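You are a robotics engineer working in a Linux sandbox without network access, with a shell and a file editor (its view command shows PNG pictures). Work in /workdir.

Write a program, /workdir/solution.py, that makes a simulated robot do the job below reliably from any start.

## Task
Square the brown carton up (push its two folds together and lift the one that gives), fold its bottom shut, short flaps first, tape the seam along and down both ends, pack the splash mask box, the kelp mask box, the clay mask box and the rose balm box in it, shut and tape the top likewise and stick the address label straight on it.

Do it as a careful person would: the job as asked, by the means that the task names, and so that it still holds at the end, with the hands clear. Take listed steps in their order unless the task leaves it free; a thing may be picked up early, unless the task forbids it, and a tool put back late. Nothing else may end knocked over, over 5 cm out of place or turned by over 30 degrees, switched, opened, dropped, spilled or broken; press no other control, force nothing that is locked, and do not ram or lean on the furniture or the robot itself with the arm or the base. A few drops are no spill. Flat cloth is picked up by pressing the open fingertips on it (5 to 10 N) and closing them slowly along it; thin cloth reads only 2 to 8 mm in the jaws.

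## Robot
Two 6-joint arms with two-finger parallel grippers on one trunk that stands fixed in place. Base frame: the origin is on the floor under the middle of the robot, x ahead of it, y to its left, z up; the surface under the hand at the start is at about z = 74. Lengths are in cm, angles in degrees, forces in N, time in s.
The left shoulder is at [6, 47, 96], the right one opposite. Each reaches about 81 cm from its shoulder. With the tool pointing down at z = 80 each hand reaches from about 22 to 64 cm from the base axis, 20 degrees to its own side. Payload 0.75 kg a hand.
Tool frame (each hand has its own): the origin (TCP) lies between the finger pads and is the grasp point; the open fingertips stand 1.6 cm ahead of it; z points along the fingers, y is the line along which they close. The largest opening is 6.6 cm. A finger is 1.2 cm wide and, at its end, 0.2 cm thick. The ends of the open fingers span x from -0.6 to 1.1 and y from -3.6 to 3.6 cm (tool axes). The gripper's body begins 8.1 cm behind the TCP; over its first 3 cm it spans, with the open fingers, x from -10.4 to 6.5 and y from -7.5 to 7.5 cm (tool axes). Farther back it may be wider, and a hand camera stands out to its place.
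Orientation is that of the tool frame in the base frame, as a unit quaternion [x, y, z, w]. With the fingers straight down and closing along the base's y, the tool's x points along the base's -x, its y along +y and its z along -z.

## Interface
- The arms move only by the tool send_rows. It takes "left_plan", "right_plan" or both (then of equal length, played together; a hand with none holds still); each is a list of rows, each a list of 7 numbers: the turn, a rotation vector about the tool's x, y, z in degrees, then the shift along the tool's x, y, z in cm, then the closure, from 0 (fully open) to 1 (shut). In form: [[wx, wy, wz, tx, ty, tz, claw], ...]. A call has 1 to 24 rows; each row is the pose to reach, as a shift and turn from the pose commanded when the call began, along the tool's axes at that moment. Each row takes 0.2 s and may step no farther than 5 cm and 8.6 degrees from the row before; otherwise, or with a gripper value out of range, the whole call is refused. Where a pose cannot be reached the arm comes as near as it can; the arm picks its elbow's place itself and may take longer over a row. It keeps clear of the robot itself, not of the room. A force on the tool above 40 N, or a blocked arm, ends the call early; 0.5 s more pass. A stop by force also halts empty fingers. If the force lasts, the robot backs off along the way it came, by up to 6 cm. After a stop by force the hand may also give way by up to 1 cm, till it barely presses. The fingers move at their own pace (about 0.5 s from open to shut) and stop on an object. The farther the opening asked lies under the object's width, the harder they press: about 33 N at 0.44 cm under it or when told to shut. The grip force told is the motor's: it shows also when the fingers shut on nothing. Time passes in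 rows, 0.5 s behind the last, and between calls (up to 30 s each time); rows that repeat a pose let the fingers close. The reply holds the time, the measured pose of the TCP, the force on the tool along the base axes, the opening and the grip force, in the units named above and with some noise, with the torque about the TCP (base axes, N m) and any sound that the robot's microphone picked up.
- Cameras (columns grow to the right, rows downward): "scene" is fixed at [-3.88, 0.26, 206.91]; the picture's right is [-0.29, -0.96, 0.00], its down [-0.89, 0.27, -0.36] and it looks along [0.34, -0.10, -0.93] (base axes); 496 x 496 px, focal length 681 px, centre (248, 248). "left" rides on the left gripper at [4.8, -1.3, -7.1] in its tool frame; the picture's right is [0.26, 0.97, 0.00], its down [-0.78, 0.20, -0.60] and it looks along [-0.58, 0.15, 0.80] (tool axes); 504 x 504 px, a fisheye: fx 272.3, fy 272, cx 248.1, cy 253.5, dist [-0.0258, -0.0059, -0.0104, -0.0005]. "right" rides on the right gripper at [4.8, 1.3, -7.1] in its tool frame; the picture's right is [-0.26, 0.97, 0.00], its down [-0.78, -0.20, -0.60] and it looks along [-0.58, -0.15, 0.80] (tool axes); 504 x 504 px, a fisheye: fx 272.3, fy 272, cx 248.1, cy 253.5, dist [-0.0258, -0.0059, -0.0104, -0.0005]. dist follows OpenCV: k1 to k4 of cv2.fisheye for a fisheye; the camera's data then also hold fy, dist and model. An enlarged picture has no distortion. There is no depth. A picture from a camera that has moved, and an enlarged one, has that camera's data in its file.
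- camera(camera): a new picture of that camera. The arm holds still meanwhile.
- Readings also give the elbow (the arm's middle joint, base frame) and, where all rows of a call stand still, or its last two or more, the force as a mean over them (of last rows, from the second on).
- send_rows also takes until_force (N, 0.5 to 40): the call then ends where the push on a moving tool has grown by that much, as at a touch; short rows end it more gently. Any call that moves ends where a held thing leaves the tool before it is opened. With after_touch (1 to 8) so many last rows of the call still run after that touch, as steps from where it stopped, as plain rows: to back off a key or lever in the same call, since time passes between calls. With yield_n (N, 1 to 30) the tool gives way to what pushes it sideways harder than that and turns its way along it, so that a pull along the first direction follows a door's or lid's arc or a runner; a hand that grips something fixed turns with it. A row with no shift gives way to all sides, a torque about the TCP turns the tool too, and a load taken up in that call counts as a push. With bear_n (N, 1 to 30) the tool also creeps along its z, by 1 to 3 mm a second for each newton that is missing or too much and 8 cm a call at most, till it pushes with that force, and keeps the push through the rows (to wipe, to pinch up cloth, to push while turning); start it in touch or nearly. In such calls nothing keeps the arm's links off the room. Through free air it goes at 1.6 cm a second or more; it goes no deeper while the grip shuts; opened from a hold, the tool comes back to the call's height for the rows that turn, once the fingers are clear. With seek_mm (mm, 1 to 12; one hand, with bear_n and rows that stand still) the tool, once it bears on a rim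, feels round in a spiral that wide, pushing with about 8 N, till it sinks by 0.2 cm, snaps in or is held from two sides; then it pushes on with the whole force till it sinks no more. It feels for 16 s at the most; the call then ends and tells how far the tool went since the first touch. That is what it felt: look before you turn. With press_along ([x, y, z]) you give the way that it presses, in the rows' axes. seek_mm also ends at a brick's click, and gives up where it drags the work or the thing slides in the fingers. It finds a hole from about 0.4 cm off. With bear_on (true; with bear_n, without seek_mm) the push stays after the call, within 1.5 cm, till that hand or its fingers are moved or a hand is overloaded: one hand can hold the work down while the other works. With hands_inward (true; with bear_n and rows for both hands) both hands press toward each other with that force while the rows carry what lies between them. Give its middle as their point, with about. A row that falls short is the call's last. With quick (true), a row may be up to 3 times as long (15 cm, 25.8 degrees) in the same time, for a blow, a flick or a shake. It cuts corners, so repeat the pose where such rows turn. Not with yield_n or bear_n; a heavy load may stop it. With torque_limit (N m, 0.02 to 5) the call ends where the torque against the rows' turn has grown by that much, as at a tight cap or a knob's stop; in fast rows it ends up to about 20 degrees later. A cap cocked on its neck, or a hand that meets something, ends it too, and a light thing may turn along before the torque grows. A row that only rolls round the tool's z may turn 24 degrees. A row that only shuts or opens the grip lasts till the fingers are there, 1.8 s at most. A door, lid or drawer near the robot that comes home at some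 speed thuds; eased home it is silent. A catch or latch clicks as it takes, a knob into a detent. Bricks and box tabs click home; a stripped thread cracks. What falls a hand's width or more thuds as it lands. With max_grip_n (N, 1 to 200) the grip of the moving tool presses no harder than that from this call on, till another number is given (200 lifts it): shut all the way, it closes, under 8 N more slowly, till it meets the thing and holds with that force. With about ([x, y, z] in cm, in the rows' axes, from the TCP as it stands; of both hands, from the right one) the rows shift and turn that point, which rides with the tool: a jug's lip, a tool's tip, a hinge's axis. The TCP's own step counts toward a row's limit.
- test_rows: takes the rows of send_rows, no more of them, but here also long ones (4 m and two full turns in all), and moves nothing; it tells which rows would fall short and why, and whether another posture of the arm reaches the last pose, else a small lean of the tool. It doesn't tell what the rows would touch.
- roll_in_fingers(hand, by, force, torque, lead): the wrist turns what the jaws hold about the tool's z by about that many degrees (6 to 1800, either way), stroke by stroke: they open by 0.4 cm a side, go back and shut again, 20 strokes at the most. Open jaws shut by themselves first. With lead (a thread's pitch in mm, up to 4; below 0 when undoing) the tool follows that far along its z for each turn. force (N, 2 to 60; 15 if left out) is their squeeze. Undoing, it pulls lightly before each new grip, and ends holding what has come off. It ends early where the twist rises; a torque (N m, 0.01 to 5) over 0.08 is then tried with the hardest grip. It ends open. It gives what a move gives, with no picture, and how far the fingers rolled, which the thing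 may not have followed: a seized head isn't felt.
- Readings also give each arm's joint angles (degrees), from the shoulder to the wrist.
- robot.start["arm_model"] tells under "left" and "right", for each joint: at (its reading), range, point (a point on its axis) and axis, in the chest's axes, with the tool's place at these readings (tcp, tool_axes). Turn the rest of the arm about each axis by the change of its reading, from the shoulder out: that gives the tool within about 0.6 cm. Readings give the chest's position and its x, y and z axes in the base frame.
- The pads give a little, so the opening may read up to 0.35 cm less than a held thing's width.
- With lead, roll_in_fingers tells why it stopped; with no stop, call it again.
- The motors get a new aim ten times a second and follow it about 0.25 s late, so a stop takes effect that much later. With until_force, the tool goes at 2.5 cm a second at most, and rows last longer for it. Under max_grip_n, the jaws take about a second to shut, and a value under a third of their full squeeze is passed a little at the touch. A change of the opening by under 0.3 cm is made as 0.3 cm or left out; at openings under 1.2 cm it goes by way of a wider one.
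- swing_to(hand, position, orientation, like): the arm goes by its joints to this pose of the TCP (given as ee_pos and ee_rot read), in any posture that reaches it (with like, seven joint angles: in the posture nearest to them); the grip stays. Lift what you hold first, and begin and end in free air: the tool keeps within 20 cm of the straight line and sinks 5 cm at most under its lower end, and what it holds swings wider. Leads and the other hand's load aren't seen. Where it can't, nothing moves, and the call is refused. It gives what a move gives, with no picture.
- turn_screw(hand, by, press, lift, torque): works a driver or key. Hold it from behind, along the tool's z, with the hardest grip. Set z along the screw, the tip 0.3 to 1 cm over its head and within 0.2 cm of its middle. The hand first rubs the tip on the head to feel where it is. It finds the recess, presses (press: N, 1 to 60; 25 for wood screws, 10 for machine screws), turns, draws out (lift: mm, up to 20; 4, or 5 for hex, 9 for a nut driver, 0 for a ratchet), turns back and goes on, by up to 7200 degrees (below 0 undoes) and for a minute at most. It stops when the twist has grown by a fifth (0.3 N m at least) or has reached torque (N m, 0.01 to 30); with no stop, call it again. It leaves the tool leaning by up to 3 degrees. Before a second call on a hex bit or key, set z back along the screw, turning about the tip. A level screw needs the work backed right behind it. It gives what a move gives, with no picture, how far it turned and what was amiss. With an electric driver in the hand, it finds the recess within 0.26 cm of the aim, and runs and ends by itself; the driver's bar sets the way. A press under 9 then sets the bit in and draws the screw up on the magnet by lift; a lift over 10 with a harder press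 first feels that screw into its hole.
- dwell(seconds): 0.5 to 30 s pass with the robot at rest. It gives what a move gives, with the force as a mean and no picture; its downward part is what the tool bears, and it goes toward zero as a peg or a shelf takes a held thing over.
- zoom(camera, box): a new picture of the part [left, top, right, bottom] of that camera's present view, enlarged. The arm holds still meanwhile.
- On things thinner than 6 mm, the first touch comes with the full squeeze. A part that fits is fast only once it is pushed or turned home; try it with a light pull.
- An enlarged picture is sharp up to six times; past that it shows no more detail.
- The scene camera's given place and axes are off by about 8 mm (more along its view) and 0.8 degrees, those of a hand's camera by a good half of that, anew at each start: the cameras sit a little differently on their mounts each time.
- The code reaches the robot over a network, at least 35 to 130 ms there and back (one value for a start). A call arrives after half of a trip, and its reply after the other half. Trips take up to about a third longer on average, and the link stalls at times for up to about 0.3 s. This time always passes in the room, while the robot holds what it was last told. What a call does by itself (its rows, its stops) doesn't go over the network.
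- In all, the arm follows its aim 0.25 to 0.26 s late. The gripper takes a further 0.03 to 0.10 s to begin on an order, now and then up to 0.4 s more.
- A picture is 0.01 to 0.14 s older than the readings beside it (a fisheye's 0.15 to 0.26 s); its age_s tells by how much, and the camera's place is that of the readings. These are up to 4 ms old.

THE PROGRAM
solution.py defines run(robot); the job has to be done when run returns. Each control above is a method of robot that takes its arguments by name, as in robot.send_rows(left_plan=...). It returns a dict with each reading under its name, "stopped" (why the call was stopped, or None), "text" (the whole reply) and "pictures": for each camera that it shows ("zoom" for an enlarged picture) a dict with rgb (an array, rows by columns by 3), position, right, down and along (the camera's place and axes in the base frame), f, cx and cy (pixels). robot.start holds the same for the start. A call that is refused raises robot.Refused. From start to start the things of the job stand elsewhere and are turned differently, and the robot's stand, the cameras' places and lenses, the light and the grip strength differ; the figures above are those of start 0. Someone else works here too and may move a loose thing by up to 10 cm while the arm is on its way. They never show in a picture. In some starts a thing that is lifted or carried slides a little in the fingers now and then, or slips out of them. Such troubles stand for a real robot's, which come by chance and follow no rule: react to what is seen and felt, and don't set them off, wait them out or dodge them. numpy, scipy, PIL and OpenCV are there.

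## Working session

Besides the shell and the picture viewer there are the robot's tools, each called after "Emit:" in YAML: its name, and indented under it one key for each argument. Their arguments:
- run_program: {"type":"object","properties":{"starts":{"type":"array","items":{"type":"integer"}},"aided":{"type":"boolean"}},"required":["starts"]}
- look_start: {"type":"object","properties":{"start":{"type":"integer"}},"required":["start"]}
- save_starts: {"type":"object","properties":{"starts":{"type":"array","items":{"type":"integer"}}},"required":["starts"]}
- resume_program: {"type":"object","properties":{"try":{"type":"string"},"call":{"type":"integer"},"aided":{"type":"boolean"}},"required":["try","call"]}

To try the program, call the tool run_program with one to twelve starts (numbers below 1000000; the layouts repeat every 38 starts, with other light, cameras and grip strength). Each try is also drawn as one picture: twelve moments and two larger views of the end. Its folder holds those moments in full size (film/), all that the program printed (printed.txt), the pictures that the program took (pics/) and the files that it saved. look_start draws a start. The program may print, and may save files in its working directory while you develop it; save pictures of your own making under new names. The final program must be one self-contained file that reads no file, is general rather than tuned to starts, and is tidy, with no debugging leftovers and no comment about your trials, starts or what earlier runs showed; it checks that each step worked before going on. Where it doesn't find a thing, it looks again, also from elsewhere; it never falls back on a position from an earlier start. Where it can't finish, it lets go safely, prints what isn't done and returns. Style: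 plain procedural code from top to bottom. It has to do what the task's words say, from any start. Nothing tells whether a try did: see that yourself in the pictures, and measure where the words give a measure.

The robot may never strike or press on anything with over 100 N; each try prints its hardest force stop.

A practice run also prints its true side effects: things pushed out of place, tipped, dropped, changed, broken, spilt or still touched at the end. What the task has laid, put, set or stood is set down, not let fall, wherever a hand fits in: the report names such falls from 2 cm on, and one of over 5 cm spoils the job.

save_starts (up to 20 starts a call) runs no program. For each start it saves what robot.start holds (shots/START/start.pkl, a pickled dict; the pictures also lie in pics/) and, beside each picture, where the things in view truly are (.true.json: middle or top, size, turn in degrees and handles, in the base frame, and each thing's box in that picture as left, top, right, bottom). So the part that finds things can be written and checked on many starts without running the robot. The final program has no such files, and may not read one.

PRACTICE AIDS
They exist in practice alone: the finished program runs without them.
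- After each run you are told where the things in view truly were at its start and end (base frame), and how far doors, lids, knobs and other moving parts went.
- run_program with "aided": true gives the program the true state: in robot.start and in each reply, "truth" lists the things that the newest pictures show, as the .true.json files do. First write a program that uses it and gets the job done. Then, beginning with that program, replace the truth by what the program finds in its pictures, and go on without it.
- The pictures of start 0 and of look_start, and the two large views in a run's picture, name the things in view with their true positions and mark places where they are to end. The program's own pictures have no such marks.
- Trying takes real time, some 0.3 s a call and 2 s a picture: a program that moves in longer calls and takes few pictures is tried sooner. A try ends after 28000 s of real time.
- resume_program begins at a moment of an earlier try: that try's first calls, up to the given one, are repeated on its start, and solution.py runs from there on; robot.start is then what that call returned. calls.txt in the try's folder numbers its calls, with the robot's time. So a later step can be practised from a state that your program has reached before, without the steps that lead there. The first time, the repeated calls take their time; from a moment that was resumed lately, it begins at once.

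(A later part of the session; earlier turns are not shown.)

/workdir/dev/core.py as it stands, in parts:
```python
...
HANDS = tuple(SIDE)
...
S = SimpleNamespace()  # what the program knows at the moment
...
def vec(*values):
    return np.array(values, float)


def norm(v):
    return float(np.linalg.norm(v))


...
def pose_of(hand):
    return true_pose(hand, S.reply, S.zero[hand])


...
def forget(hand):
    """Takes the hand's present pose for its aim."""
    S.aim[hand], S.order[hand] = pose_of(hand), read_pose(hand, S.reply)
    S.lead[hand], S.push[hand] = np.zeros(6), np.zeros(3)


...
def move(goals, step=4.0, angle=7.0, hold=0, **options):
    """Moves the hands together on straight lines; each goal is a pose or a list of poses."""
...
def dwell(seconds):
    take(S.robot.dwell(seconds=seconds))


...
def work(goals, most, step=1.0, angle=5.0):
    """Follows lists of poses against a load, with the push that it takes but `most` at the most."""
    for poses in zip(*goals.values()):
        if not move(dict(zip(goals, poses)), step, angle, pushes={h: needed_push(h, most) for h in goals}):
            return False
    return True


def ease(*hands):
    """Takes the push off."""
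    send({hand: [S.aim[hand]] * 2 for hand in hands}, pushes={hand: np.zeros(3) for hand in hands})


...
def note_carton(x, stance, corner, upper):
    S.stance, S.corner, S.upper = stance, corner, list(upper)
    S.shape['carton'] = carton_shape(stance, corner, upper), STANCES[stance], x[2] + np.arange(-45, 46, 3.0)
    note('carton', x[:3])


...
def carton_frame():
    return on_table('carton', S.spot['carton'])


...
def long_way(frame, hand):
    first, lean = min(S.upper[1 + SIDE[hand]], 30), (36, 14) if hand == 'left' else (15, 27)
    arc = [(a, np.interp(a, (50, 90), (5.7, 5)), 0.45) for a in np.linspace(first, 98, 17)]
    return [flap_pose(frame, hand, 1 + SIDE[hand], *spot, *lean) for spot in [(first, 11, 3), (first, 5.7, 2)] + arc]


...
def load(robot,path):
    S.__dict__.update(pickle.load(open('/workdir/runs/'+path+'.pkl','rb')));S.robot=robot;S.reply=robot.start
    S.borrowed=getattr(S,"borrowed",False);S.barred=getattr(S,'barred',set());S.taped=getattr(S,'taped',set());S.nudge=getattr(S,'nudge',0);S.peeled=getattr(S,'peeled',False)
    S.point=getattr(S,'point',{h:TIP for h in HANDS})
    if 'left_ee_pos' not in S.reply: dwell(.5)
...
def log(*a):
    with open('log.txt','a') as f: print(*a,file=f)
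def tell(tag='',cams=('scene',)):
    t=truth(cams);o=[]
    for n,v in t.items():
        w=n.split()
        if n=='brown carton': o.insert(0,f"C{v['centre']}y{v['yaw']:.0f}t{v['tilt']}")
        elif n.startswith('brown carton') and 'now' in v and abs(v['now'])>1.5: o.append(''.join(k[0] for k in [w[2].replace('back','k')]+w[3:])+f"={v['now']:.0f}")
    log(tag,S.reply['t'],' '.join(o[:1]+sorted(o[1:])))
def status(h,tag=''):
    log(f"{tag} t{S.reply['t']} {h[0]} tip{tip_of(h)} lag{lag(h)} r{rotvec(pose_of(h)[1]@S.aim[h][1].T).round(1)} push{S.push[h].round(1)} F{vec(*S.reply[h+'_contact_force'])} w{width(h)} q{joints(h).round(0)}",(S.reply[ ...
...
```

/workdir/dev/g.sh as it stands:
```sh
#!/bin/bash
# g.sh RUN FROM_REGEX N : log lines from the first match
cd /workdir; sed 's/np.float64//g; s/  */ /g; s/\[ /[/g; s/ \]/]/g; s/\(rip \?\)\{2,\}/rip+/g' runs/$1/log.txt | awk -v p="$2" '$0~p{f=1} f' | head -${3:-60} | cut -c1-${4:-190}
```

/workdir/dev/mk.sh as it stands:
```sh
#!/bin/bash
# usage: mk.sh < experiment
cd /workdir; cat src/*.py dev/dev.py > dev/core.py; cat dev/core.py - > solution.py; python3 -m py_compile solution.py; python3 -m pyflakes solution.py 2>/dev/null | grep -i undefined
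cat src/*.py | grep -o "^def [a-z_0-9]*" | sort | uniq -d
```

```bash
cd /workdir; dev/g.sh 119_start17 "== 3" 24 210; grep -c "^bent" runs/*/log.txt | awk -F: '{s+=$2} END{print s}'; grep -B1 "^bent" runs/*/log.txt | grep "stopped" | cut -c1-170 | tail; grep -h "passed its limit" runs/1[0-2]*/log.txt | wc -l
```

```text
== 3 fold its bottom shut 541.7 cpu 50
pinched t558.0 l tip[35.67 -8.46 89.36] lag[-0.23 -0.12 -0.21] r[0.3 -0.3 -0.1] push[0. 0. 0.] F[0.5 -0.9 0.5] w0.24 q[69. 43. 101. -156. 57. 76.] 
down t565.7 l tip[41.63 -2.66 97.05] lag[-0.29 -0.05 -1.1] r[-0.8 -0.6 -0.1] push[0. 0. 0.] F[-2.3 1.2 7.8] w0.24 q[66. 26. 89. -74. 36. 94.] 
 565.7 C[35.7, -16.5, 87.1]y-25t90 kw=97 lw=83 rw=83
see 577.9 [39.22 -9.63 -23.71] corner 82.9 [-1. 1. 0. -2.] 0.52
 true 577.9 C[35.7, -16.2, 87.1]y-24t90 kw=97 lw=83
crease spreading_way ['2.8', '3.0']
bent t598.7 l tip[45.43 -0.08 97.61] lag[-0.11 -0.14 -0.31] r[0. -0.2 -0.3] push[2. 9.3 1.] F[-2.1 -8.7 2.8] w0.0 q[56. 33. 61. -20. 58. 38.] 
 t598.7 r tip[33.15 -18.96 97.53] lag[-0.03 -0.08 -0.23] r[0.6 -1.1 0.2] push[-0.9 -2.3 -2.] F[4.7 7.7 0.8] w0.0 q[31. 18. 85. 27. 95. 53.] 
 598.7 C[35.5, -15.5, 87.1]y-42t90 fbf=-40 kbf=-34 kw=82 lw=98 rw=98
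TROUBLE the carton does not look as it should 632.5
 t632.5 l tip[27.34 11.21 105.51] lag[0.07 -0.47 -0.26] r[-0.4 0.1 -0.] push[0. 0. 0.] F[0.7 -0.8 0.4] w6.56 q[59. 2. 86. 0. 79. -15.] 
 t632.5 r tip[23.4 -27.61 105.36] lag[0.27 0.32 -0.11] r[0.3 -1.2 0.6] push[0. 0. 0.] F[0.6 0. -0.7] w6.59 q[49. -28. 115. -1. 79. -15.] 
TROUBLE the carton does not look as it should 688.1
 t688.1 l tip[27.4 10.4 105.28] lag[0.01 0.34 -0.02] r[-0.5 -0.4 -0.5] push[0. 0. 0.] F[-0.5 1.2 -0.2] w6.56 q[60. 4. 85. -0. 79. -15.] 
 t688.1 r tip[23.42 -27.08 105.51] lag[0.25 -0.21 -0.25] r[1.2 -0.7 -0.1] push[0. 0. 0.] F[0.3 -0.9 0.4] w6.59 q[49. -27. 115. 0. 79. -14.] 
TROUBLE the carton does not look as it should 740.6
 t740.6 l tip[27.14 10.21 105.63] lag[0.27 0.52 -0.37] r[-0.6 -0.2 -0.6] push[0. 0. 0.] F[-0.5 0.5 0.1] w6.56 q[60. 4. 84. 0. 79. -14.] 
 t740.6 r tip[23.73 -27.46 105.87] lag[-0.06 0.17 -0.62] r[0.7 -1. 0.4] push[0. 0. 0.] F[0.8 -0.8 -0.8] w6.59 q[48. -27. 114. -0. 79. -15.] 
TROUBLE the carton does not look as it should 797.5
 t797.5 l tip[27.62 10.07 105.51] lag[-0.22 0.66 -0.25] r[-0.7 0. 0.] push[0. 0. 0.] F[-0.4 0.9 0.1] w6.56 q[60. 4. 83. 0. 79. -15.] 
 t797.5 r tip[23.65 -27.23 105.6] lag[0.02 -0.06 -0.35] r[1.3 -0.4 0.1] push[0. 0. 0.] F[1.8 0.5 0.8] w6.59 q[48. -27. 115. 1. 79. -15.] 
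159
runs/076_start24/log.txt-  ! 409.8 {'stopped': 'stopped in row 1 (right hand): the force on the tool passed its limit at 41 N (the readings are from after the stop); the 
runs/076_start24/log.txt:bent t409.8 l tip[36.52 -6.59 92.73] lag[0. 0. 0.] r[0. 0. 0.] push[0. 0. 0.] F[-0.1 -0.8  4.8] w0.0 q[  61.   45.   44.   -2.   75. -167.] stopp
runs/100_start36/log.txt-  ! 1744.0 {'stopped': 'stopped in row 1 (right hand): the force on the tool passed its limit at 42 N (the readings are from after the stop); the
runs/100_start36/log.txt:bent t1744.0 l tip[35.97 -1.25 88.3 ] lag[0. 0. 0.] r[0. 0. 0.] push[0. 0. 0.] F[1.5 0.6 3.7] w0.0 q[ 62.  25.  98. -33.  21.  68.] stopped in ro
runs/123_start132/log.txt-  ! 1372.3 {'stopped': 'stopped in row 1 (right hand): the force on the tool passed its limit at 40 N (the readings are from after the stop); th
runs/123_start132/log.txt:bent t1372.3 l tip[40.44  3.8  90.05] lag[0. 0. 0.] r[0. 0. 0.] push[0. 0. 0.] F[-1.4  1.6  3.3] w0.0 q[ 55.  21.  98. -24.  26.  55.] stopped i
32
```

```bash
cd /workdir; grep -B3 -A8 "1744.0 {" runs/100_start36/log.txt | sed 's/  */ /g' | cut -c1-200; grep -B2 -A6 "409.8 {" runs/076_start24/log.txt | sed 's/  */ /g' | cut -c1-200; grep -c "passed its limit" runs/*/log.txt | grep -v ":0" | tr '\n' ' '
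```

```text
see 1717.2 [ 36.41 -1.74 -24.31] corner 91.4 [-42. 82. -45. 82.] 0.59
 true 1717.2 C[33.4, -8.8, 79.7]y156t90 ftf=-41 kbf=90 ktf=-43 kw=91 ltf=82 lw=89 rtf=82 rw=89
crease long_way ['0.5', '5.9']
 ! 1744.0 {'stopped': 'stopped in row 1 (right hand): the force on the tool passed its limit at 42 N (the readings are from after the stop); the commanded pose is now the measured 
bent t1744.0 l tip[35.97 -1.25 88.3 ] lag[0. 0. 0.] r[0. 0. 0.] push[0. 0. 0.] F[1.5 0.6 3.7] w0.0 q[ 62. 25. 98. -33. 21. 68.] stopped in row 1 (right hand):
 t1744.0 r tip[35.98 -3.7 88.03] lag[0. 0. 0.] r[0. 0. 0.] push[0. 0. 0.] F[ 0. -1.4 3.7] w0.0 q[46. 25. 95. 36. 43. 43.] stopped in row 1 (right hand):
 1744.0 C[34.7, -8.3, 79.7]y158t90 ftf=63 kbf=90 ktf=53 kw=90 lbf=90 ltf=88 lw=90 rtf=88 rw=90
see 1756.8 [ 37.31 -0.05 -20.08] corner 90.4 [28. 86. 16. 83.] 0.60
 true 1756.8 C[34.7, -7.4, 79.7]y160t90 ftf=29 ktf=16 kw=90 ltf=85 lw=90 rtf=84 rw=90
crease long_way ['1.6', '6.9']
bent t1786.0 l tip[38.03 2.1 85.63] lag[ 0.18 0.31 -0.79] r[-0.8 -0.5 -0.4] push[ -0.9 0.3 -10.1] F[-2.4 3.4 20.5] w0.0 q[ 59. 26. 101. -39. 20. 77.] 
 t1786.0 r tip[36.39 -2.48 85.52] lag[ 0.02 -0.03 -0.68] r[-0. -0.5 0.7] push[ 1.9 -0.8 -11.5] F[-3.2 -2.7 19.8] w0.0 q[46. 31. 88. 34. 48. 41.] 
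see 377.2 [ 41.03 -11.18 -48.22] corner 84.7 [22. -0. 24. 0.] 0.36
 true 377.2 C[35.1, -15.6, 87.1]y-61t90 fbf=-8 kbf=-7 kw=82 lw=98 rw=98
 ! 409.8 {'stopped': 'stopped in row 1 (right hand): the force on the tool passed its limit at 41 N (the readings are from after the stop); the commanded pose is now the measured 
bent t409.8 l tip[36.52 -6.59 92.73] lag[0. 0. 0.] r[0. 0. 0.] push[0. 0. 0.] F[-0.1 -0.8 4.8] w0.0 q[ 61. 45. 44. -2. 75. -167.] stopped in row 1 (right hand):
 t409.8 r tip[ 47.34 -16.82 92.96] lag[0. 0. 0.] r[0. 0. 0.] push[0. 0. 0.] F[ 0.3 -1.3 4.6] w0.0 q[31. 30. 69. 11. 78. 79.] stopped in row 1 (right hand):
 409.8 C[37.0, -17.4, 87.1]y-87t90 fbf=-28 kbf=-24 kw=45 lbf=26 lw=135 rbf=35 rw=135
runs/072_start24/log.txt:2 runs/076_start24/log.txt:1 runs/085_start24/log.txt:2 runs/100_start36/log.txt:1 runs/107_start13/log.txt:2 runs/109_start13/log.txt:8 runs/110_start10/log.txt:6 runs/110_start33/log.txt:3 runs/110_start36/log.txt:3 runs/110_start4/log.txt:8 runs/123_start132/log.txt:1 
```

```bash
cd /workdir; dev/mk.sh <<'E'
def run(robot):
    load(robot,'123_start132/s6')
    for h in HANDS: forget(h)
    S.claw={'left':1,'right':1}
    note_carton(vec(36.87,-1.84,-24.29),'upright',90.2,[-41,82,-43,81])
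    ways={h:long_way(carton_frame(),h) for h in HANDS}
    k=min(range(19),key=lambda k:norm(ways['left'][k][0]-pose_of('left')[0]));log(k)
    for j in range(k,19):
        ok=work({h:[w[j]] for h,w in ways.items()},14); tell(); status('left')
    dwell(2)
    ease(*HANDS)
    for j in (16,14,12,10,8,6):
        move({h:w[j] for h,w in ways.items()},step=2.5); tell(); status('left')
E
```

```text
(no output)
```

Emit:
resume_program:
  try: "123_start132"
  call: 914
  aided: true

```text
start 132: the program ran to its end; ended at 1391 s after 34 calls; force stops 2, the hardest at 41 N; side effects: none; picture: runs/129_start132/film.png
truly, at the start (base frame, cm): brown carton middle [40.1, -18.0, 74.2], turned -100.0 degrees; splash mask box middle [45.4, -1.0, 76.3], turned -10.0 degrees; brown carton inside top [35.2, -17.2, 81.8], turned -100.0 degrees; kelp mask box middle [59.5, -3.3, 75.8], turned -114.0 degrees; clay mask box middle [46.2, 9.9, 76.3], turned 40.0 degrees; rose balm box middle [30.5, 14.3, 75.6], turned -66.0 degrees; address label middle [57.6, 13.0, 81.5], turned -79.0 degrees; brown carton left bottom flap middle [31.9, -13.0, 74.8], turned to 0.0 degrees (shut 90.0, open 0.0); brown carton left wall middle [40.7, -14.6, 74.8], turned to 2.0 degrees (shut 90.0, open 0.0); brown carton front bottom flap middle [30.9, -16.4, 74.2], turned to 0.0 degrees (shut 90.0, open 0.0); brown carton back wall middle [37.5, -32.8, 75.1], turned to 178.0 degrees (shut 90.0, open 0.0); brown carton back bottom flap middle [28.2, -31.1, 75.1], turned to 0.0 degrees (shut 90.0, open 0.0); label feeder middle [60.1, 13.5, 77.7], turned -79.0 degrees; brown carton left top flap middle [49.6, -16.1, 74.8], turned to 0.0 degrees (shut 90.0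, open 0.0); brown carton front top flap middle [49.3, -19.7, 74.2], turned to 0.0 degrees (shut 90.0, open 0.0); brown carton back top flap middle [46.7, -34.4, 75.1], turned to 0.0 degrees (shut 90.0, open 0.0)
truly, at the end (base frame, cm): brown carton middle [33.8, -9.3, 79.7], turned 162.0 degrees; kelp mask box middle [35.5, -5.0, 76.5], turned 162.0 degrees; clay mask box middle [37.7, 2.3, 81.7], turned 72.0 degrees; rose balm box middle [35.8, -4.9, 79.9], turned -108.0 degrees; address label middle [57.6, 13.0, 81.5], turned -79.0 degrees; brown carton front top flap middle [34.7, -6.5, 87.7], turned to 50.6 degrees (shut 90.0, open 0.0); brown carton back top flap middle [37.7, 2.5, 87.7], turned to 51.0 degrees (shut 90.0, open 0.0); brown carton back wall middle [38.6, 5.3, 79.7], turned to 90.1 degrees (shut 90.0, open 0.0); brown carton left top flap middle [43.2, -4.2, 85.1], turned to 87.0 degrees (shut 90.0, open 0.0); brown carton right top flap middle [29.2, 0.3, 85.1], turned to 87.0 degrees (shut 90.0, open 0.0); brown carton left wall middle [46.8, -5.4, 79.7], turned to 89.9 degrees (shut 90.0, open 0.0); brown carton right wall middle [25.6, 1.5, 79.7], turned to 89.9 degrees (shut 90.0, open 0.0); brown carton left bottom flap middle [43.2, -4.2, 74.5], turned to 89.7 degrees (shut 90.0, open 0.0); label feeder middle [60.1, 13.5, 77.7], turned -79.0 degrees; small pink bowl middle [33.2, 36.7, 75.8], turned -90.0 degrees; white clay brush middle [49.5, 41.7, 81.0], turned -90.0 degrees
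truly, parts that move: brown carton left bottom flap turns from 90 (shut) to 0 (open) degrees: 0 at the start, 0 to 89.7 on the way, 89.7 at the end; brown carton left wall turns from 90 (shut) to 0 (open) degrees: 2 at the start, 2 to 89.9 on the way, 89.9 at the end; brown carton front bottom flap turns from 90 (shut) to 0 (open) degrees: 0 at the start, 0 to 90 on the way, 90 at the end; brown carton back wall turns from 90 (shut) to 0 (open) degrees: 178 at the start, 90.1 to 178 on the way, 90.1 at the end; brown carton back bottom flap turns from 90 (shut) to 0 (open) degrees: 0 at the start, 0 to 0 on the way, 0 at the end; brown carton left top flap turns from 90 (shut) to 0 (open) degrees: 0 at the start, 0 to 90 on the way, 87 at the end; brown carton front top flap turns from 90 (shut) to 0 (open) degrees: 0 at the start, 0 to 90.3 on the way, 50.6 at the end; brown carton back top flap turns from 90 (shut) to 0 (open) degrees: 0 at the start, 0 to 90.3 on the way, 51 at the end
```

```bash
cd /workdir; dev/g.sh 129_start132 . 40 140 | sed 's/kw=90//; s/lw=90//; s/rw=90//; s/.bf=90//g'
```

```text
9
 1373.3 C[33.8, -8.6, 79.7]y158t90 ftf=12 ktf=19   ltf=82  rtf=82 
 t1373.3 l tip[39.93 4.42 90.29] lag[-0.5 -0.58 0.24] r[0.4 0. 0.3] push[0. 0. 0.] F[4.2 -3.1 0.4] w0.0 q[54. 19. 100. -19. 24. 49.] 
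 1374.4 C[33.8, -8.8, 79.7]y158t90 ftf=21 ktf=21   ltf=82  rtf=82 
 t1374.4 l tip[39.91 4.15 90.25] lag[-0.82 -1.06 0.] r[0.5 -0.3 1.1] push[-0.8 -1. 0.7] F[-0.9 10.1 2.8] w0.0 q[55. 20. 100. -21. 25. 53.] 
 1375.2 C[33.9, -8.6, 79.7]y157t90  ftf=23 ktf=23   ltf=82  rtf=82 
 t1375.2 l tip[40.28 4.03 90.17] lag[-1.5 -1.66 -0.32] r[0.9 -0.5 1.8] push[-1.3 -3.8 -0.] F[-2.6 18.9 9.9] w0.0 q[55. 20. 99. -22. 25. 54.]
 1376.0 C[34.2, -8.4, 79.7]y156t90 ftf=26 ktf=26   ltf=83  rtf=83 
 t1376.0 l tip[40.73 3.95 90.1] lag[-2.25 -2.22 -0.77] r[0.7 -0.9 2.5] push[-2.5 -8.1 -2.] F[-2.5 28.2 15.4] w0.0 q[55. 21. 98. -24. 25. 56.
 ! 1377.0 {'stopped': 'stopped in row 1 (right hand): the force on the tool passed its limit at 41 N (the readings are from after the stop);
 1377.0 C[34.0, -8.6, 79.7]y159t90 ftf=36 ktf=28   ltf=86  rtf=85 
 t1377.0 l tip[40.57 3.09 89.88] lag[0. 0. 0.] r[0. 0. 0.] push[0. 0. 0.] F[2.9 -2. 0.1] w0.0 q[56. 22. 97. -25. 25. 58.] stopped in row 1 (
 1378.5 C[34.0, -8.6, 79.7]y159t90 ftf=52 ktf=53   ltf=87  rtf=87 
 t1378.5 l tip[39.98 2.43 88.43] lag[-1.89 -1.57 -0.53] r[0.3 -0.8 2.] push[0. 0. 0.] F[1.4 5.7 3.8] w0.0 q[57. 24. 98. -27. 24. 60.] 
 1379.3 C[34.0, -8.8, 79.7]y160t90 ftf=63 ktf=64   ltf=88  rtf=88 
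 t1379.3 l tip[39.54 1.77 87.7] lag[-1.55 -1.12 -0.59] r[-0.2 -0.7 1.2] push[-2.3 -3.5 -2.3] F[4.4 4. 5.2] w0.0 q[57. 25. 97. -27. 22. 61.] 
 1380.3 C[33.8, -9.2, 79.7]y162t90 ftf=77 ktf=80   ltf=89  rtf=89 
 t1380.3 l tip[37.88 0.69 86.64] lag[0.07 -0.15 -0.34] r[-0.1 -0.1 -0.2] push[-4.3 -5.9 -4.5] F[5.2 2.6 6.6] w0.0 q[59. 26. 98. -28. 21. 62.
 1381.2 C[33.8, -9.2, 79.7]y162t90 ftf=86 ktf=90   ltf=90  rtf=90 
 t1381.2 l tip[37.43 0.41 85.78] lag[0.52 0.14 -0.27] r[-0.1 -0. -0.7] push[-3.3 -7.4 -6.2] F[3.3 1.5 7.4] w0.0 q[60. 27. 98. -30. 20. 64.] 
 1382.0 C[33.8, -9.3, 79.7]y162t90 ftf=90 ktf=90   ltf=90  rtf=90 
 t1382.0 l tip[37.44 0.36 85.69] lag[0.51 0.19 -0.95] r[-0.4 -0.4 -1.1] push[-1.6 -8.4 -7.7] F[-2.6 9.6 15.7] w0.0 q[60. 27. 99. -31. 19. 65
 1386.3 C[33.8, -9.3, 79.7]y162t90 ftf=77 ktf=80   ltf=89  rtf=89 
 t1386.3 l tip[37.53 0.53 86.65] lag[0.41 0.02 -0.35] r[0.3 -0.1 -0.9] push[0. 0. 0.] F[-1.8 0.6 0.7] w0.0 q[60. 26. 98. -28. 22. 62.] 
 1387.2 C[33.8, -9.3, 79.7]y162t90 ftf=61 ktf=62   ltf=88  rtf=88 
 t1387.2 l tip[38.36 1.42 88.01] lag[-0.26 -0.55 -0.11] r[0.8 0.2 0.2] push[0. 0. 0.] F[-0.8 0.4 0.3] w0.0 q[58. 24. 97. -25. 24. 58.] 
 1388.1 C[33.8, -9.3, 79.7]y162t90 ftf=51 ktf=51   ltf=87  rtf=87 
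 t1388.1 l tip[38.79 2.48 89.14] lag[-0.31 -0.75 0.19] r[0.9 0.2 0.3] push[0. 0. 0.] F[2.1 -2.6 -1.2] w0.0 q[57. 22. 98. -22. 25. 55.] 
 1389.0 C[33.8, -9.3, 79.7]y162t90 ftf=51 ktf=51   ltf=87  rtf=87 
 t1389.0 l tip[39.49 3.92 90.1] lag[-0.4 -0.84 0.16] r[0.9 0.2 0.4] push[0. 0. 0.] F[1.4 -3.3 -0.9] w0.0 q[55. 20. 100. -20. 25. 51.] 
 1389.8 C[33.8, -9.3, 79.7]y162t90 ftf=51 ktf=51   ltf=87  rtf=87 
 t1389.8 l tip[40.1 5.37 90.59] lag[-0.31 -0.73 0.1] r[0.5 0.2 0.3] push[0. 0. 0.] F[1.5 -3.5 -0.7] w0.0 q[53. 18. 102. -17. 24. 47.] 
 1390.6 C[33.8, -9.3, 79.7]y162t90 ftf=51 ktf=51   ltf=87  rtf=87 
 t1390.6 l tip[40.84 6.97 90.57] lag[-0.33 -0.75 0.01] r[0.5 0.2 0.4] push[0. 0. 0.] F[1.6 -3. -0.6] w0.0 q[51. 17. 104. -14. 23. 43.] 
```

```bash
cd /workdir; wc -l src/*.py; cat src/g_flaps.py
```

```text
   388 src/a_motion.py
   299 src/b_vision.py
   132 src/c_fit.py
   310 src/d_things.py
   170 src/e_boxes.py
   264 src/f_carton.py
    82 src/g_flaps.py
   102 src/h_over.py
   288 src/i_tape.py
   124 src/j_pack.py
   117 src/k_label.py
   222 src/l_plan.py
  2498 total


# ---------------------------------------------------------------- folding flaps

SPIN = vec(0, 0, -9)  # how spreading its long flaps turns the carton
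SPREAD = {'on its flaps': (-40, 3), 'upright': (-72, 30)}  # how far and for how many seconds


def flap_pose(frame, hand, k, angle, radius, off, tilt, flare=0, back=0):
    """The fingertips `off` outside flap k, which stands at that angle, and `back` toward the hand's
    end of the carton; the hand leans by `tilt` toward that end and by `flare` toward its side."""
    s, inward = SIDE[hand], heading(90 + 90 * k)
    crease = HINGE[k % 2] * Z - inward * ((BREADTH, LENGTH)[k % 2] + CARD) / 2
    tip = crease + radius * (cos(angle) * Z + sin(angle) * inward) + off * (sin(angle) * Z - cos(angle) * inward)
    axes = turn(-s * flare * X) @ tool(s * sin(tilt) * X - cos(tilt) * Z, X if k == 3 else -X)
    return leaning(hand, frame[0] + frame[1] @ (tip - s * back * X), frame[1] @ axes)


def spreading_way(frame, hand):
    last = SPREAD[S.stance][0]
    arc = [(a, 6, -0.55 - max(0, 0.7 + a / 35)) for a in np.linspace(0, last, 2 - int(last / 6))]
    return [flap_pose(frame, hand, 1 + SIDE[hand], a, radius, off, 33, max(0, -a - 40) / 2, max(-0.3 + a / 12, -1.8))
            for a, radius, off in [(0, 11, -2.4), (0, 6, -2.4)] + arc]


def short_way(frame, hand):
    arc = [(a, np.interp(a, (40, 110), (5.7, 4.7)), 0.9) for a in np.linspace(0, 148, 17)]
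    return [flap_pose(frame, hand, 2 + SIDE[hand], *spot, 10) for spot in [(0, 11, 3), (0, 5.7, 2.5)] + arc]


def long_way(frame, hand):
    first, lean = min(S.upper[1 + SIDE[hand]], 30), (36, 14) if hand == 'left' else (15, 27)
    arc = [(a, np.interp(a, (50, 90), (5.7, 5)), 0.45) for a in np.linspace(first, 98, 17)]
    return [flap_pose(frame, hand, 1 + SIDE[hand], *spot, *lean) for spot in [(first, 11, 3), (first, 5.7, 2)] + arc]


def aside(hand, pose):
    return shifted(pose, 7 * unit((shoulder(hand) - pose[0]) * vec(1, 1, 0)) + Z)


def bend(ways, most, seconds):
    """Bends two opposite flaps at once, holds them so that the creases set, and lets them go."""
    for hand in HANDS:
        grip(hand, 1)
        travel(hand, aside(hand, ways[hand][0]))
    go({hand: way[:2] for hand, way in ways.items()}, step=2.5)
    done = work({hand: way[2:] + way[-1:] for hand, way in ways.items()}, most)
    status('left', 'bent'); status('right'); tell() #dev
    for left in range(seconds * done, 0, -30):
        dwell(min(left, 30))
    ease(*HANDS)
    move({hand: (way[-3:1:-2] if done else []) + [way[0], aside(hand, way[0])] for hand, way in ways.items()}, step=2.5)


def crease(flaps, way, spot, most, seconds, rest, enough):
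    """Bends a pair of flaps till they rest at about that angle, `enough` at the least. Where the
    arms don't reach them, the carton is first slid to the spot."""
    for tries in range(4):
        if all((S.upper[k] - enough) * rest > 0 for k in flaps):
            return
        if tries < 3:
            log('crease', way.__name__, ['%.1f' % leeway(hand, way(carton_frame(), hand)) for hand in HANDS]) #dev
            if min(leeway(hand, way(carton_frame(), hand)) for hand in HANDS) < 0.3:
                slide_carton(spot)
            bend({hand: way(carton_frame(), hand) for hand in HANDS}, most, seconds)
            note_carton(S.spot['carton'], S.stance, S.corner, [rest if k in flaps else S.upper[k] for k in range(4)])
            see_carton(flaps=range(4))
    raise Failed('the flaps do not stay bent')


def spread_flaps(spot):
    """Bends the long flaps outward, so that a hand fits between them."""
    last, seconds = SPREAD[S.stance]
    crease((0, 2), spreading_way, spot - SPIN, 14, seconds, 0.55 * last, 0.6 * last + 13)


def fold_flaps(spot):
    """Folds the short flaps in, then the long ones over them."""
    if min(S.upper[1], S.upper[3]) < 76 and not S.packed:
        spread_flaps(spot)
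    crease((1, 3), short_way, spot, 12, 60 if S.packed else 30, 88, 76)
    crease((0, 2), long_way, spot, 14, 30, 53, 40)
```

```bash
cd /workdir; cat src/a_motion.py
```

```text
"""Sets a flat carton up, tapes its bottom, packs four boxes, tapes its top and labels it.

Lengths are in cm, angles in degrees, forces in N. All places are true places in the base frame:
the joints' zero errors and the cameras' mounts are measured first and allowed for from then on.
"""
from itertools import compress, permutations, product
from types import SimpleNamespace

import cv2
import numpy as np
from scipy.sparse import coo_matrix
from scipy.sparse.csgraph import connected_components
from scipy.linalg import block_diag
from scipy.spatial import ConvexHull
from scipy.spatial.transform import Rotation

X, Y, Z = np.eye(3)
TABLE = 74.0
SIDE = {'left': 1, 'right': -1}
HANDS = tuple(SIDE)
OTHER = {'left': 'right', 'right': 'left'}
S = SimpleNamespace()  # what the program knows at the moment


class Failed(Exception):
    """A step that can't be finished."""


class Slipped(Failed):
    """A thing has slipped out of the fingers."""


# ---------------------------------------------------------------- geometry

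def vec(*values):
    return np.array(values, float)


def norm(v):
    return float(np.linalg.norm(v))


def unit(v):
    return v / np.linalg.norm(v, axis=-1, keepdims=True)


def sin(angle):
    return np.sin(np.radians(angle))


def cos(angle):
    return np.cos(np.radians(angle))


def wrap(angle, period=360):
    return (angle + period / 2) % period - period / 2


def heading(yaw):
    return vec(cos(yaw), sin(yaw), 0)


def yaw_of(v):
    return float(np.degrees(np.arctan2(v[1], v[0])))


def turn(rotvec):
    return Rotation.from_rotvec(rotvec, degrees=True).as_matrix()


def rotvec(matrix):
    return Rotation.from_matrix(matrix).as_rotvec(degrees=True)


def about_x(angle):
    c, s = cos(angle), sin(angle)
    return np.array([[1, 0, 0], [0, c, -s], [0, s, c]])


def about_y(angle):
    c, s = cos(angle), sin(angle)
    return np.array([[c, 0, s], [0, 1, 0], [-s, 0, c]])


def about_z(angle):
    c, s = cos(angle), sin(angle)
    return np.array([[c, -s, 0], [s, c, 0], [0, 0, 1]])


def tool(along, x):
    """The tool's axes with the fingers pointing `along` and the camera's side toward `x`."""
    z = unit(along)
    y = unit(np.cross(z, x))
    return np.column_stack([np.cross(y, z), y, z])


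def jaws(along, y):
    """The tool's axes with the fingers pointing `along` and closing along `y`."""
    return tool(along, np.cross(y, along))


def by_tip(tip, axes):
    """The tool's pose that puts the middle of the fingertips at `tip`."""
    return tip - axes @ TIP, axes


def attach(frame, pose):
    return frame[0] + frame[1] @ pose[0], frame[1] @ pose[1]


def invert(pose):
    return -pose[1].T @ pose[0], pose[1].T


# ---------------------------------------------------------------- the arms

TIP = vec(0.25, 0, 1.6)
UPPER, FORE, WRIST = vec(5.95, 0, 30), 30.0, 20.0
REACH = norm(UPPER) + FORE
LIMITS = np.array([[-175, 175], [-104, 70], [2, 178], [-175, 175], [12, 126], [-175, 175]])
FRICTION = vec(0.33, 0.68, 0.52, 0.25, 0.25, 0.35)  # how far each joint trails its aim
STIFFNESS = vec(1.4, 5.4, 4.5, 0.68, 1.6, 0.4)  # N m a degree


def shoulder(hand):
    return vec(6, 47 * SIDE[hand], 96)


def chain(hand, q):
    """The tool's pose, the joints' axes and a point on each axis."""
    s, base = -SIDE[hand], shoulder(hand)
    r1 = about_z(s * q[0])
    elbow = base + r1 @ about_y(q[1]) @ UPPER
    r3 = r1 @ about_y(q[1] + q[2])
    wrist = elbow + r3[:, 2] * FORE
    r4 = r3 @ about_z(s * q[3])
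    axes = r4 @ about_y(q[4]) @ about_z(s * q[5])
    return ((wrist + axes[:, 2] * WRIST, axes),
            np.array([s * Z, r1[:, 1], r1[:, 1], s * r3[:, 2], r4[:, 1], s * axes[:, 2]]),
            np.array([base, base, elbow, wrist, wrist, wrist]))


def forward(hand, q):
    return chain(hand, q)[0]


def slack(hand, pose):
    """How much farther the arm could stretch at this pose."""
    return REACH - norm(pose[0] - WRIST * pose[1][:, 2] - shoulder(hand))


def inverse(hand, pose):
    """The joint angles, with the wrist bent the usual way; an arm that falls short is stretched."""
    s, upper = -SIDE[hand], norm(UPPER)
    w = pose[0] - WRIST * pose[1][:, 2] - shoulder(hand)
    d = min(norm(w), REACH - 0.5)
    crank = np.arctan2(UPPER[0], UPPER[2])
    q2 = np.arctan2(norm(w[:2]), w[2]) - np.arccos((upper ** 2 + d * d - FORE ** 2) / (2 * upper * d))
    q3 = np.arccos((d * d - upper ** 2 - FORE ** 2) / (2 * upper * FORE))
    m = (about_z(yaw_of(w)) @ about_y(np.degrees(q2 + q3))).T @ pose[1]
    return np.degrees([s * np.arctan2(w[1], w[0]), q2 - crank, q3 + crank, s * np.arctan2(m[1, 2], m[0, 2]),
                       np.arccos(np.clip(m[2, 2], -1, 1)), s * np.arctan2(m[2, 1], -m[2, 0])])


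def leeway(hand, poses):
    """How far the arm keeps from its limits on the way through these poses; 5 degrees count as 1 cm."""
    path = poses[:1] + [p for a, b in zip(poses, poses[1:]) for p in between(a, b, count_steps(a, b, 12, 25))]
    q = np.array([inverse(hand, pose) for pose in path])
    if np.abs(np.diff(q, axis=0)).max(initial=0) > 100:
        return -10
    return min((q - LIMITS[:, 0]).min() / 5, (LIMITS[:, 1] - q).min() / 5, *(slack(hand, pose) for pose in path))


def leaning(hand, tip, axes, spare=2.5, most=25):
    """The pose with the fingertips at `tip`, leant toward the shoulder as far as the reach asks for."""
    pivot = unit(np.cross(axes[:, 2], tip - shoulder(hand)))
    for angle in range(most + 1):
        pose = by_tip(tip, turn(angle * pivot) @ axes)
        if slack(hand, pose) > spare:
            break
    return pose


def levers(hand, q):
    """How the hand's working point shifts (m) for a radian of each joint."""
    (place, axes), joint_axes, points = chain(hand, q)
    return np.cross(joint_axes, place + axes @ S.point[hand] - points) / 100


def read_joints(hand, reply):
    return np.delete(np.array(reply[hand + '_joint angles'], float), 2)


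def read_pose(hand, reply):
    return vec(*reply[hand + '_ee_pos']), Rotation.from_quat(reply[hand + '_ee_rot']).as_matrix()


def true_pose(hand, reply, zero):
    """Where the tool is, given the joints' zero errors."""
    q = read_joints(hand, reply)
    (p, axes), (p0, axes0), (p1, axes1) = read_pose(hand, reply), forward(hand, q), forward(hand, q + zero)
    return p + p1 - p0, axes1 @ axes0.T @ axes


def joints(hand):
    return read_joints(hand, S.reply) + S.zero[hand]


def pose_of(hand):
    return true_pose(hand, S.reply, S.zero[hand])


def tip_of(hand):
    place, axes = pose_of(hand)
    return place + axes @ TIP


def lag(hand):
    """How far the hand's working point is from its aim."""
    place, axes = pose_of(hand)
    return S.aim[hand][0] - place + (S.aim[hand][1] - axes) @ S.point[hand]


def width(hand):
    return S.reply[hand + '_width']


def take(reply):
    S.reply = reply
    S.heard += reply.get('heard') or ''


def begin(robot):
    S.robot, S.reply, S.heard = robot, robot.start, ''
    S.zero = {hand: np.zeros(6) for hand in HANDS}
    S.mount = {camera: np.zeros(6) for camera in HANDS + ('scene',)}
    S.claw, S.point = {hand: 0.0 for hand in HANDS}, {hand: TIP for hand in HANDS}
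    S.load, S.hold, S.packed, S.carrying, S.borrowed = {hand: [] for hand in HANDS}, {}, [], {}, False
    S.table, S.shape, S.spot, S.parts, S.stuck, S.taped, S.barred = TABLE, dict(SHAPES), {}, {}, [], set(), set()
    S.aim, S.order, S.lead, S.push, S.nudge, S.peeled = {}, {}, {}, {}, 0.0, False
    for hand in HANDS:
        forget(hand)


def forget(hand):
    """Takes the hand's present pose for its aim."""
    S.aim[hand], S.order[hand] = pose_of(hand), read_pose(hand, S.reply)
    S.lead[hand], S.push[hand] = np.zeros(6), np.zeros(3)


def order_for(hand, q, lead, push):
    """The pose to command so that the soft joints come to q while the working point gives that push."""
    return forward(hand, q - S.zero[hand] + lead + levers(hand, q) @ push / STIFFNESS)


def between(a, b, n):
    swing = rotvec(b[1] @ a[1].T)
    return [(a[0] + (b[0] - a[0]) * k / n, turn(swing * k / n) @ a[1]) for k in range(1, n + 1)]


def count_steps(a, b, step, angle):
    return max(1, int(np.ceil(max(norm(b[0] - a[0]) / step, norm(rotvec(b[1] @ a[1].T)) / angle) - 1e-6)))


def send(paths, claws=None, pushes=None, **options):
    """Plays a list of poses for each hand together; pushes are eased in. False if it was stopped."""
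    n = max(len(path) for path in paths.values())
    S.claw.update(claws or {})
    rows = {hand: [] for hand in paths}
    last = {hand: (inverse(hand, S.aim[hand]), S.order[hand]) for hand in paths}
    for k in range(n):
        now = {}
        for hand, path in paths.items():
            q = inverse(hand, path[min(k, len(path) - 1)])
            S.lead[hand] = np.clip(S.lead[hand] + 3 * (q - last[hand][0]), -FRICTION, FRICTION)
            if pushes and hand in pushes:
                S.push[hand] = S.push[hand] + (pushes[hand] - S.push[hand]) / (n - k)
            now[hand] = q, order_for(hand, q, S.lead[hand], S.push[hand])
        parts = max(count_steps(last[hand][1], now[hand][1], 4.9, 8.5) for hand in paths)
        for hand in paths:
            rows[hand] += between(last[hand][1], now[hand][1], parts)
        last = now
    for first in range(0, len(next(iter(rows.values()))), 24):
        plans, batch = {}, {hand: rows[hand][first:first + 24] for hand in paths}
        for hand in paths:
            place, axes = S.order[hand]
            plans[hand + '_plan'] = [[*rotvec(axes.T @ a).tolist(), *(axes.T @ (p - place)).tolist(),
                                      float(S.claw[hand])] for p, a in batch[hand]]
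        take(S.robot.send_rows(**plans, **options))
        S.order.update({hand: batch[hand][-1] for hand in paths})
        stopped = S.reply['stopped'] or any('out of reach' in key for key in S.reply)
        for hand in HANDS if stopped else ():
            forget(hand)
        for hand, name in S.carrying.items():
            if width(hand) < 1 or 'left the tool' in str(stopped):
                raise Slipped(f'the {name} slipped out of the fingers')
        if stopped:
            return False
    S.aim.update({hand: path[-1] for hand, path in paths.items()})
    return True


def move(goals, step=4.0, angle=7.0, hold=0, **options):
    """Moves the hands together on straight lines; each goal is a pose or a list of poses."""
    goals = {hand: goal if isinstance(goal, list) else [goal] for hand, goal in goals.items()}
    paths = {hand: [S.aim[hand]] for hand in goals}
    for poses in zip(*goals.values()):
        n = max(count_steps(path[-1], pose, step, angle) for path, pose in zip(paths.values(), poses))
        for path, pose in zip(paths.values(), poses):
            path += between(path[-1], pose, n)
    return send({hand: path[1:] + path[-1:] * hold for hand, path in paths.items()}, **options)


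def shifted(pose, by):
    return pose[0] + by, pose[1]


def shift(hand, by, **options):
    return move({hand: shifted(S.aim[hand], by)}, **options)


def grip(hand, claw, force=200):
    send({hand: [S.aim[hand]]}, {hand: claw}, max_grip_n=force)


def dwell(seconds):
    take(S.robot.dwell(seconds=seconds))


def settle(*hands, within=0.15, tries=3):
    """Takes up the lag of hands that stand in free air."""
    for _ in range(tries):
        off = [hand for hand in hands if norm(lag(hand)) > within
               or norm(rotvec(S.aim[hand][1] @ pose_of(hand)[1].T)) > 0.8]
        if not off:
            return
        for hand in off:
            q = inverse(hand, pose_of(hand))
            S.order[hand] = order_for(hand, q, S.lead[hand], S.push[hand])
            rest = inverse(hand, S.aim[hand]) - q
            S.lead[hand] = np.where(np.abs(rest) > 0.08, FRICTION * np.sign(rest), S.lead[hand])
        send({hand: [S.aim[hand]] for hand in off})


def go(goals, **options):
    """Moves through free air and ends on the spot; an arm that falls short on the way goes on once more."""
    if not move(goals, **options) and (S.reply['stopped'] or not move(goals, **options)):
        raise Failed('a hand met something on its way')
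    settle(*goals)


def needed_push(hand, most):
    """The push that would take up the hand's lag."""
    arm = levers(hand, joints(hand))
    give = 100 * arm.T @ np.diag(np.radians(1 / STIFFNESS)) @ arm
    push = S.push[hand] + 0.8 * np.linalg.solve(give + 0.08 * np.eye(3), lag(hand))
    return push * min(1, most / (norm(push) + 1e-9))


def work(goals, most, step=1.0, angle=5.0):
    """Follows lists of poses against a load, with the push that it takes but `most` at the most."""
    for poses in zip(*goals.values()):
        if not move(dict(zip(goals, poses)), step, angle, pushes={h: needed_push(h, most) for h in goals}):
            return False
    return True


def ease(*hands):
    """Takes the push off."""
    send({hand: [S.aim[hand]] * 2 for hand in hands}, pushes={hand: np.zeros(3) for hand in hands})


def joint_path(hand, postures):
    """The poses on the way from the hand's aim through these postures, straight in the joints."""
    path, a = [], inverse(hand, S.aim[hand])
    for b in postures:
        n, part = 0, None
        while not part or any(count_steps(p, q, 4.2, 7.5) > 1 for p, q in zip(part, part[1:])):
            n += 1 + n // 4
            part = [forward(hand, a + (b - a) * k / n) for k in range(n + 1)]
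        path, a = path + part[1:], b
    return path


def swing(postures):
    """Goes through free air by the joints; each hand has a list of postures."""
    if not send({hand: joint_path(hand, own) for hand, own in postures.items()}):
        raise Failed('a hand met something on its way')
```

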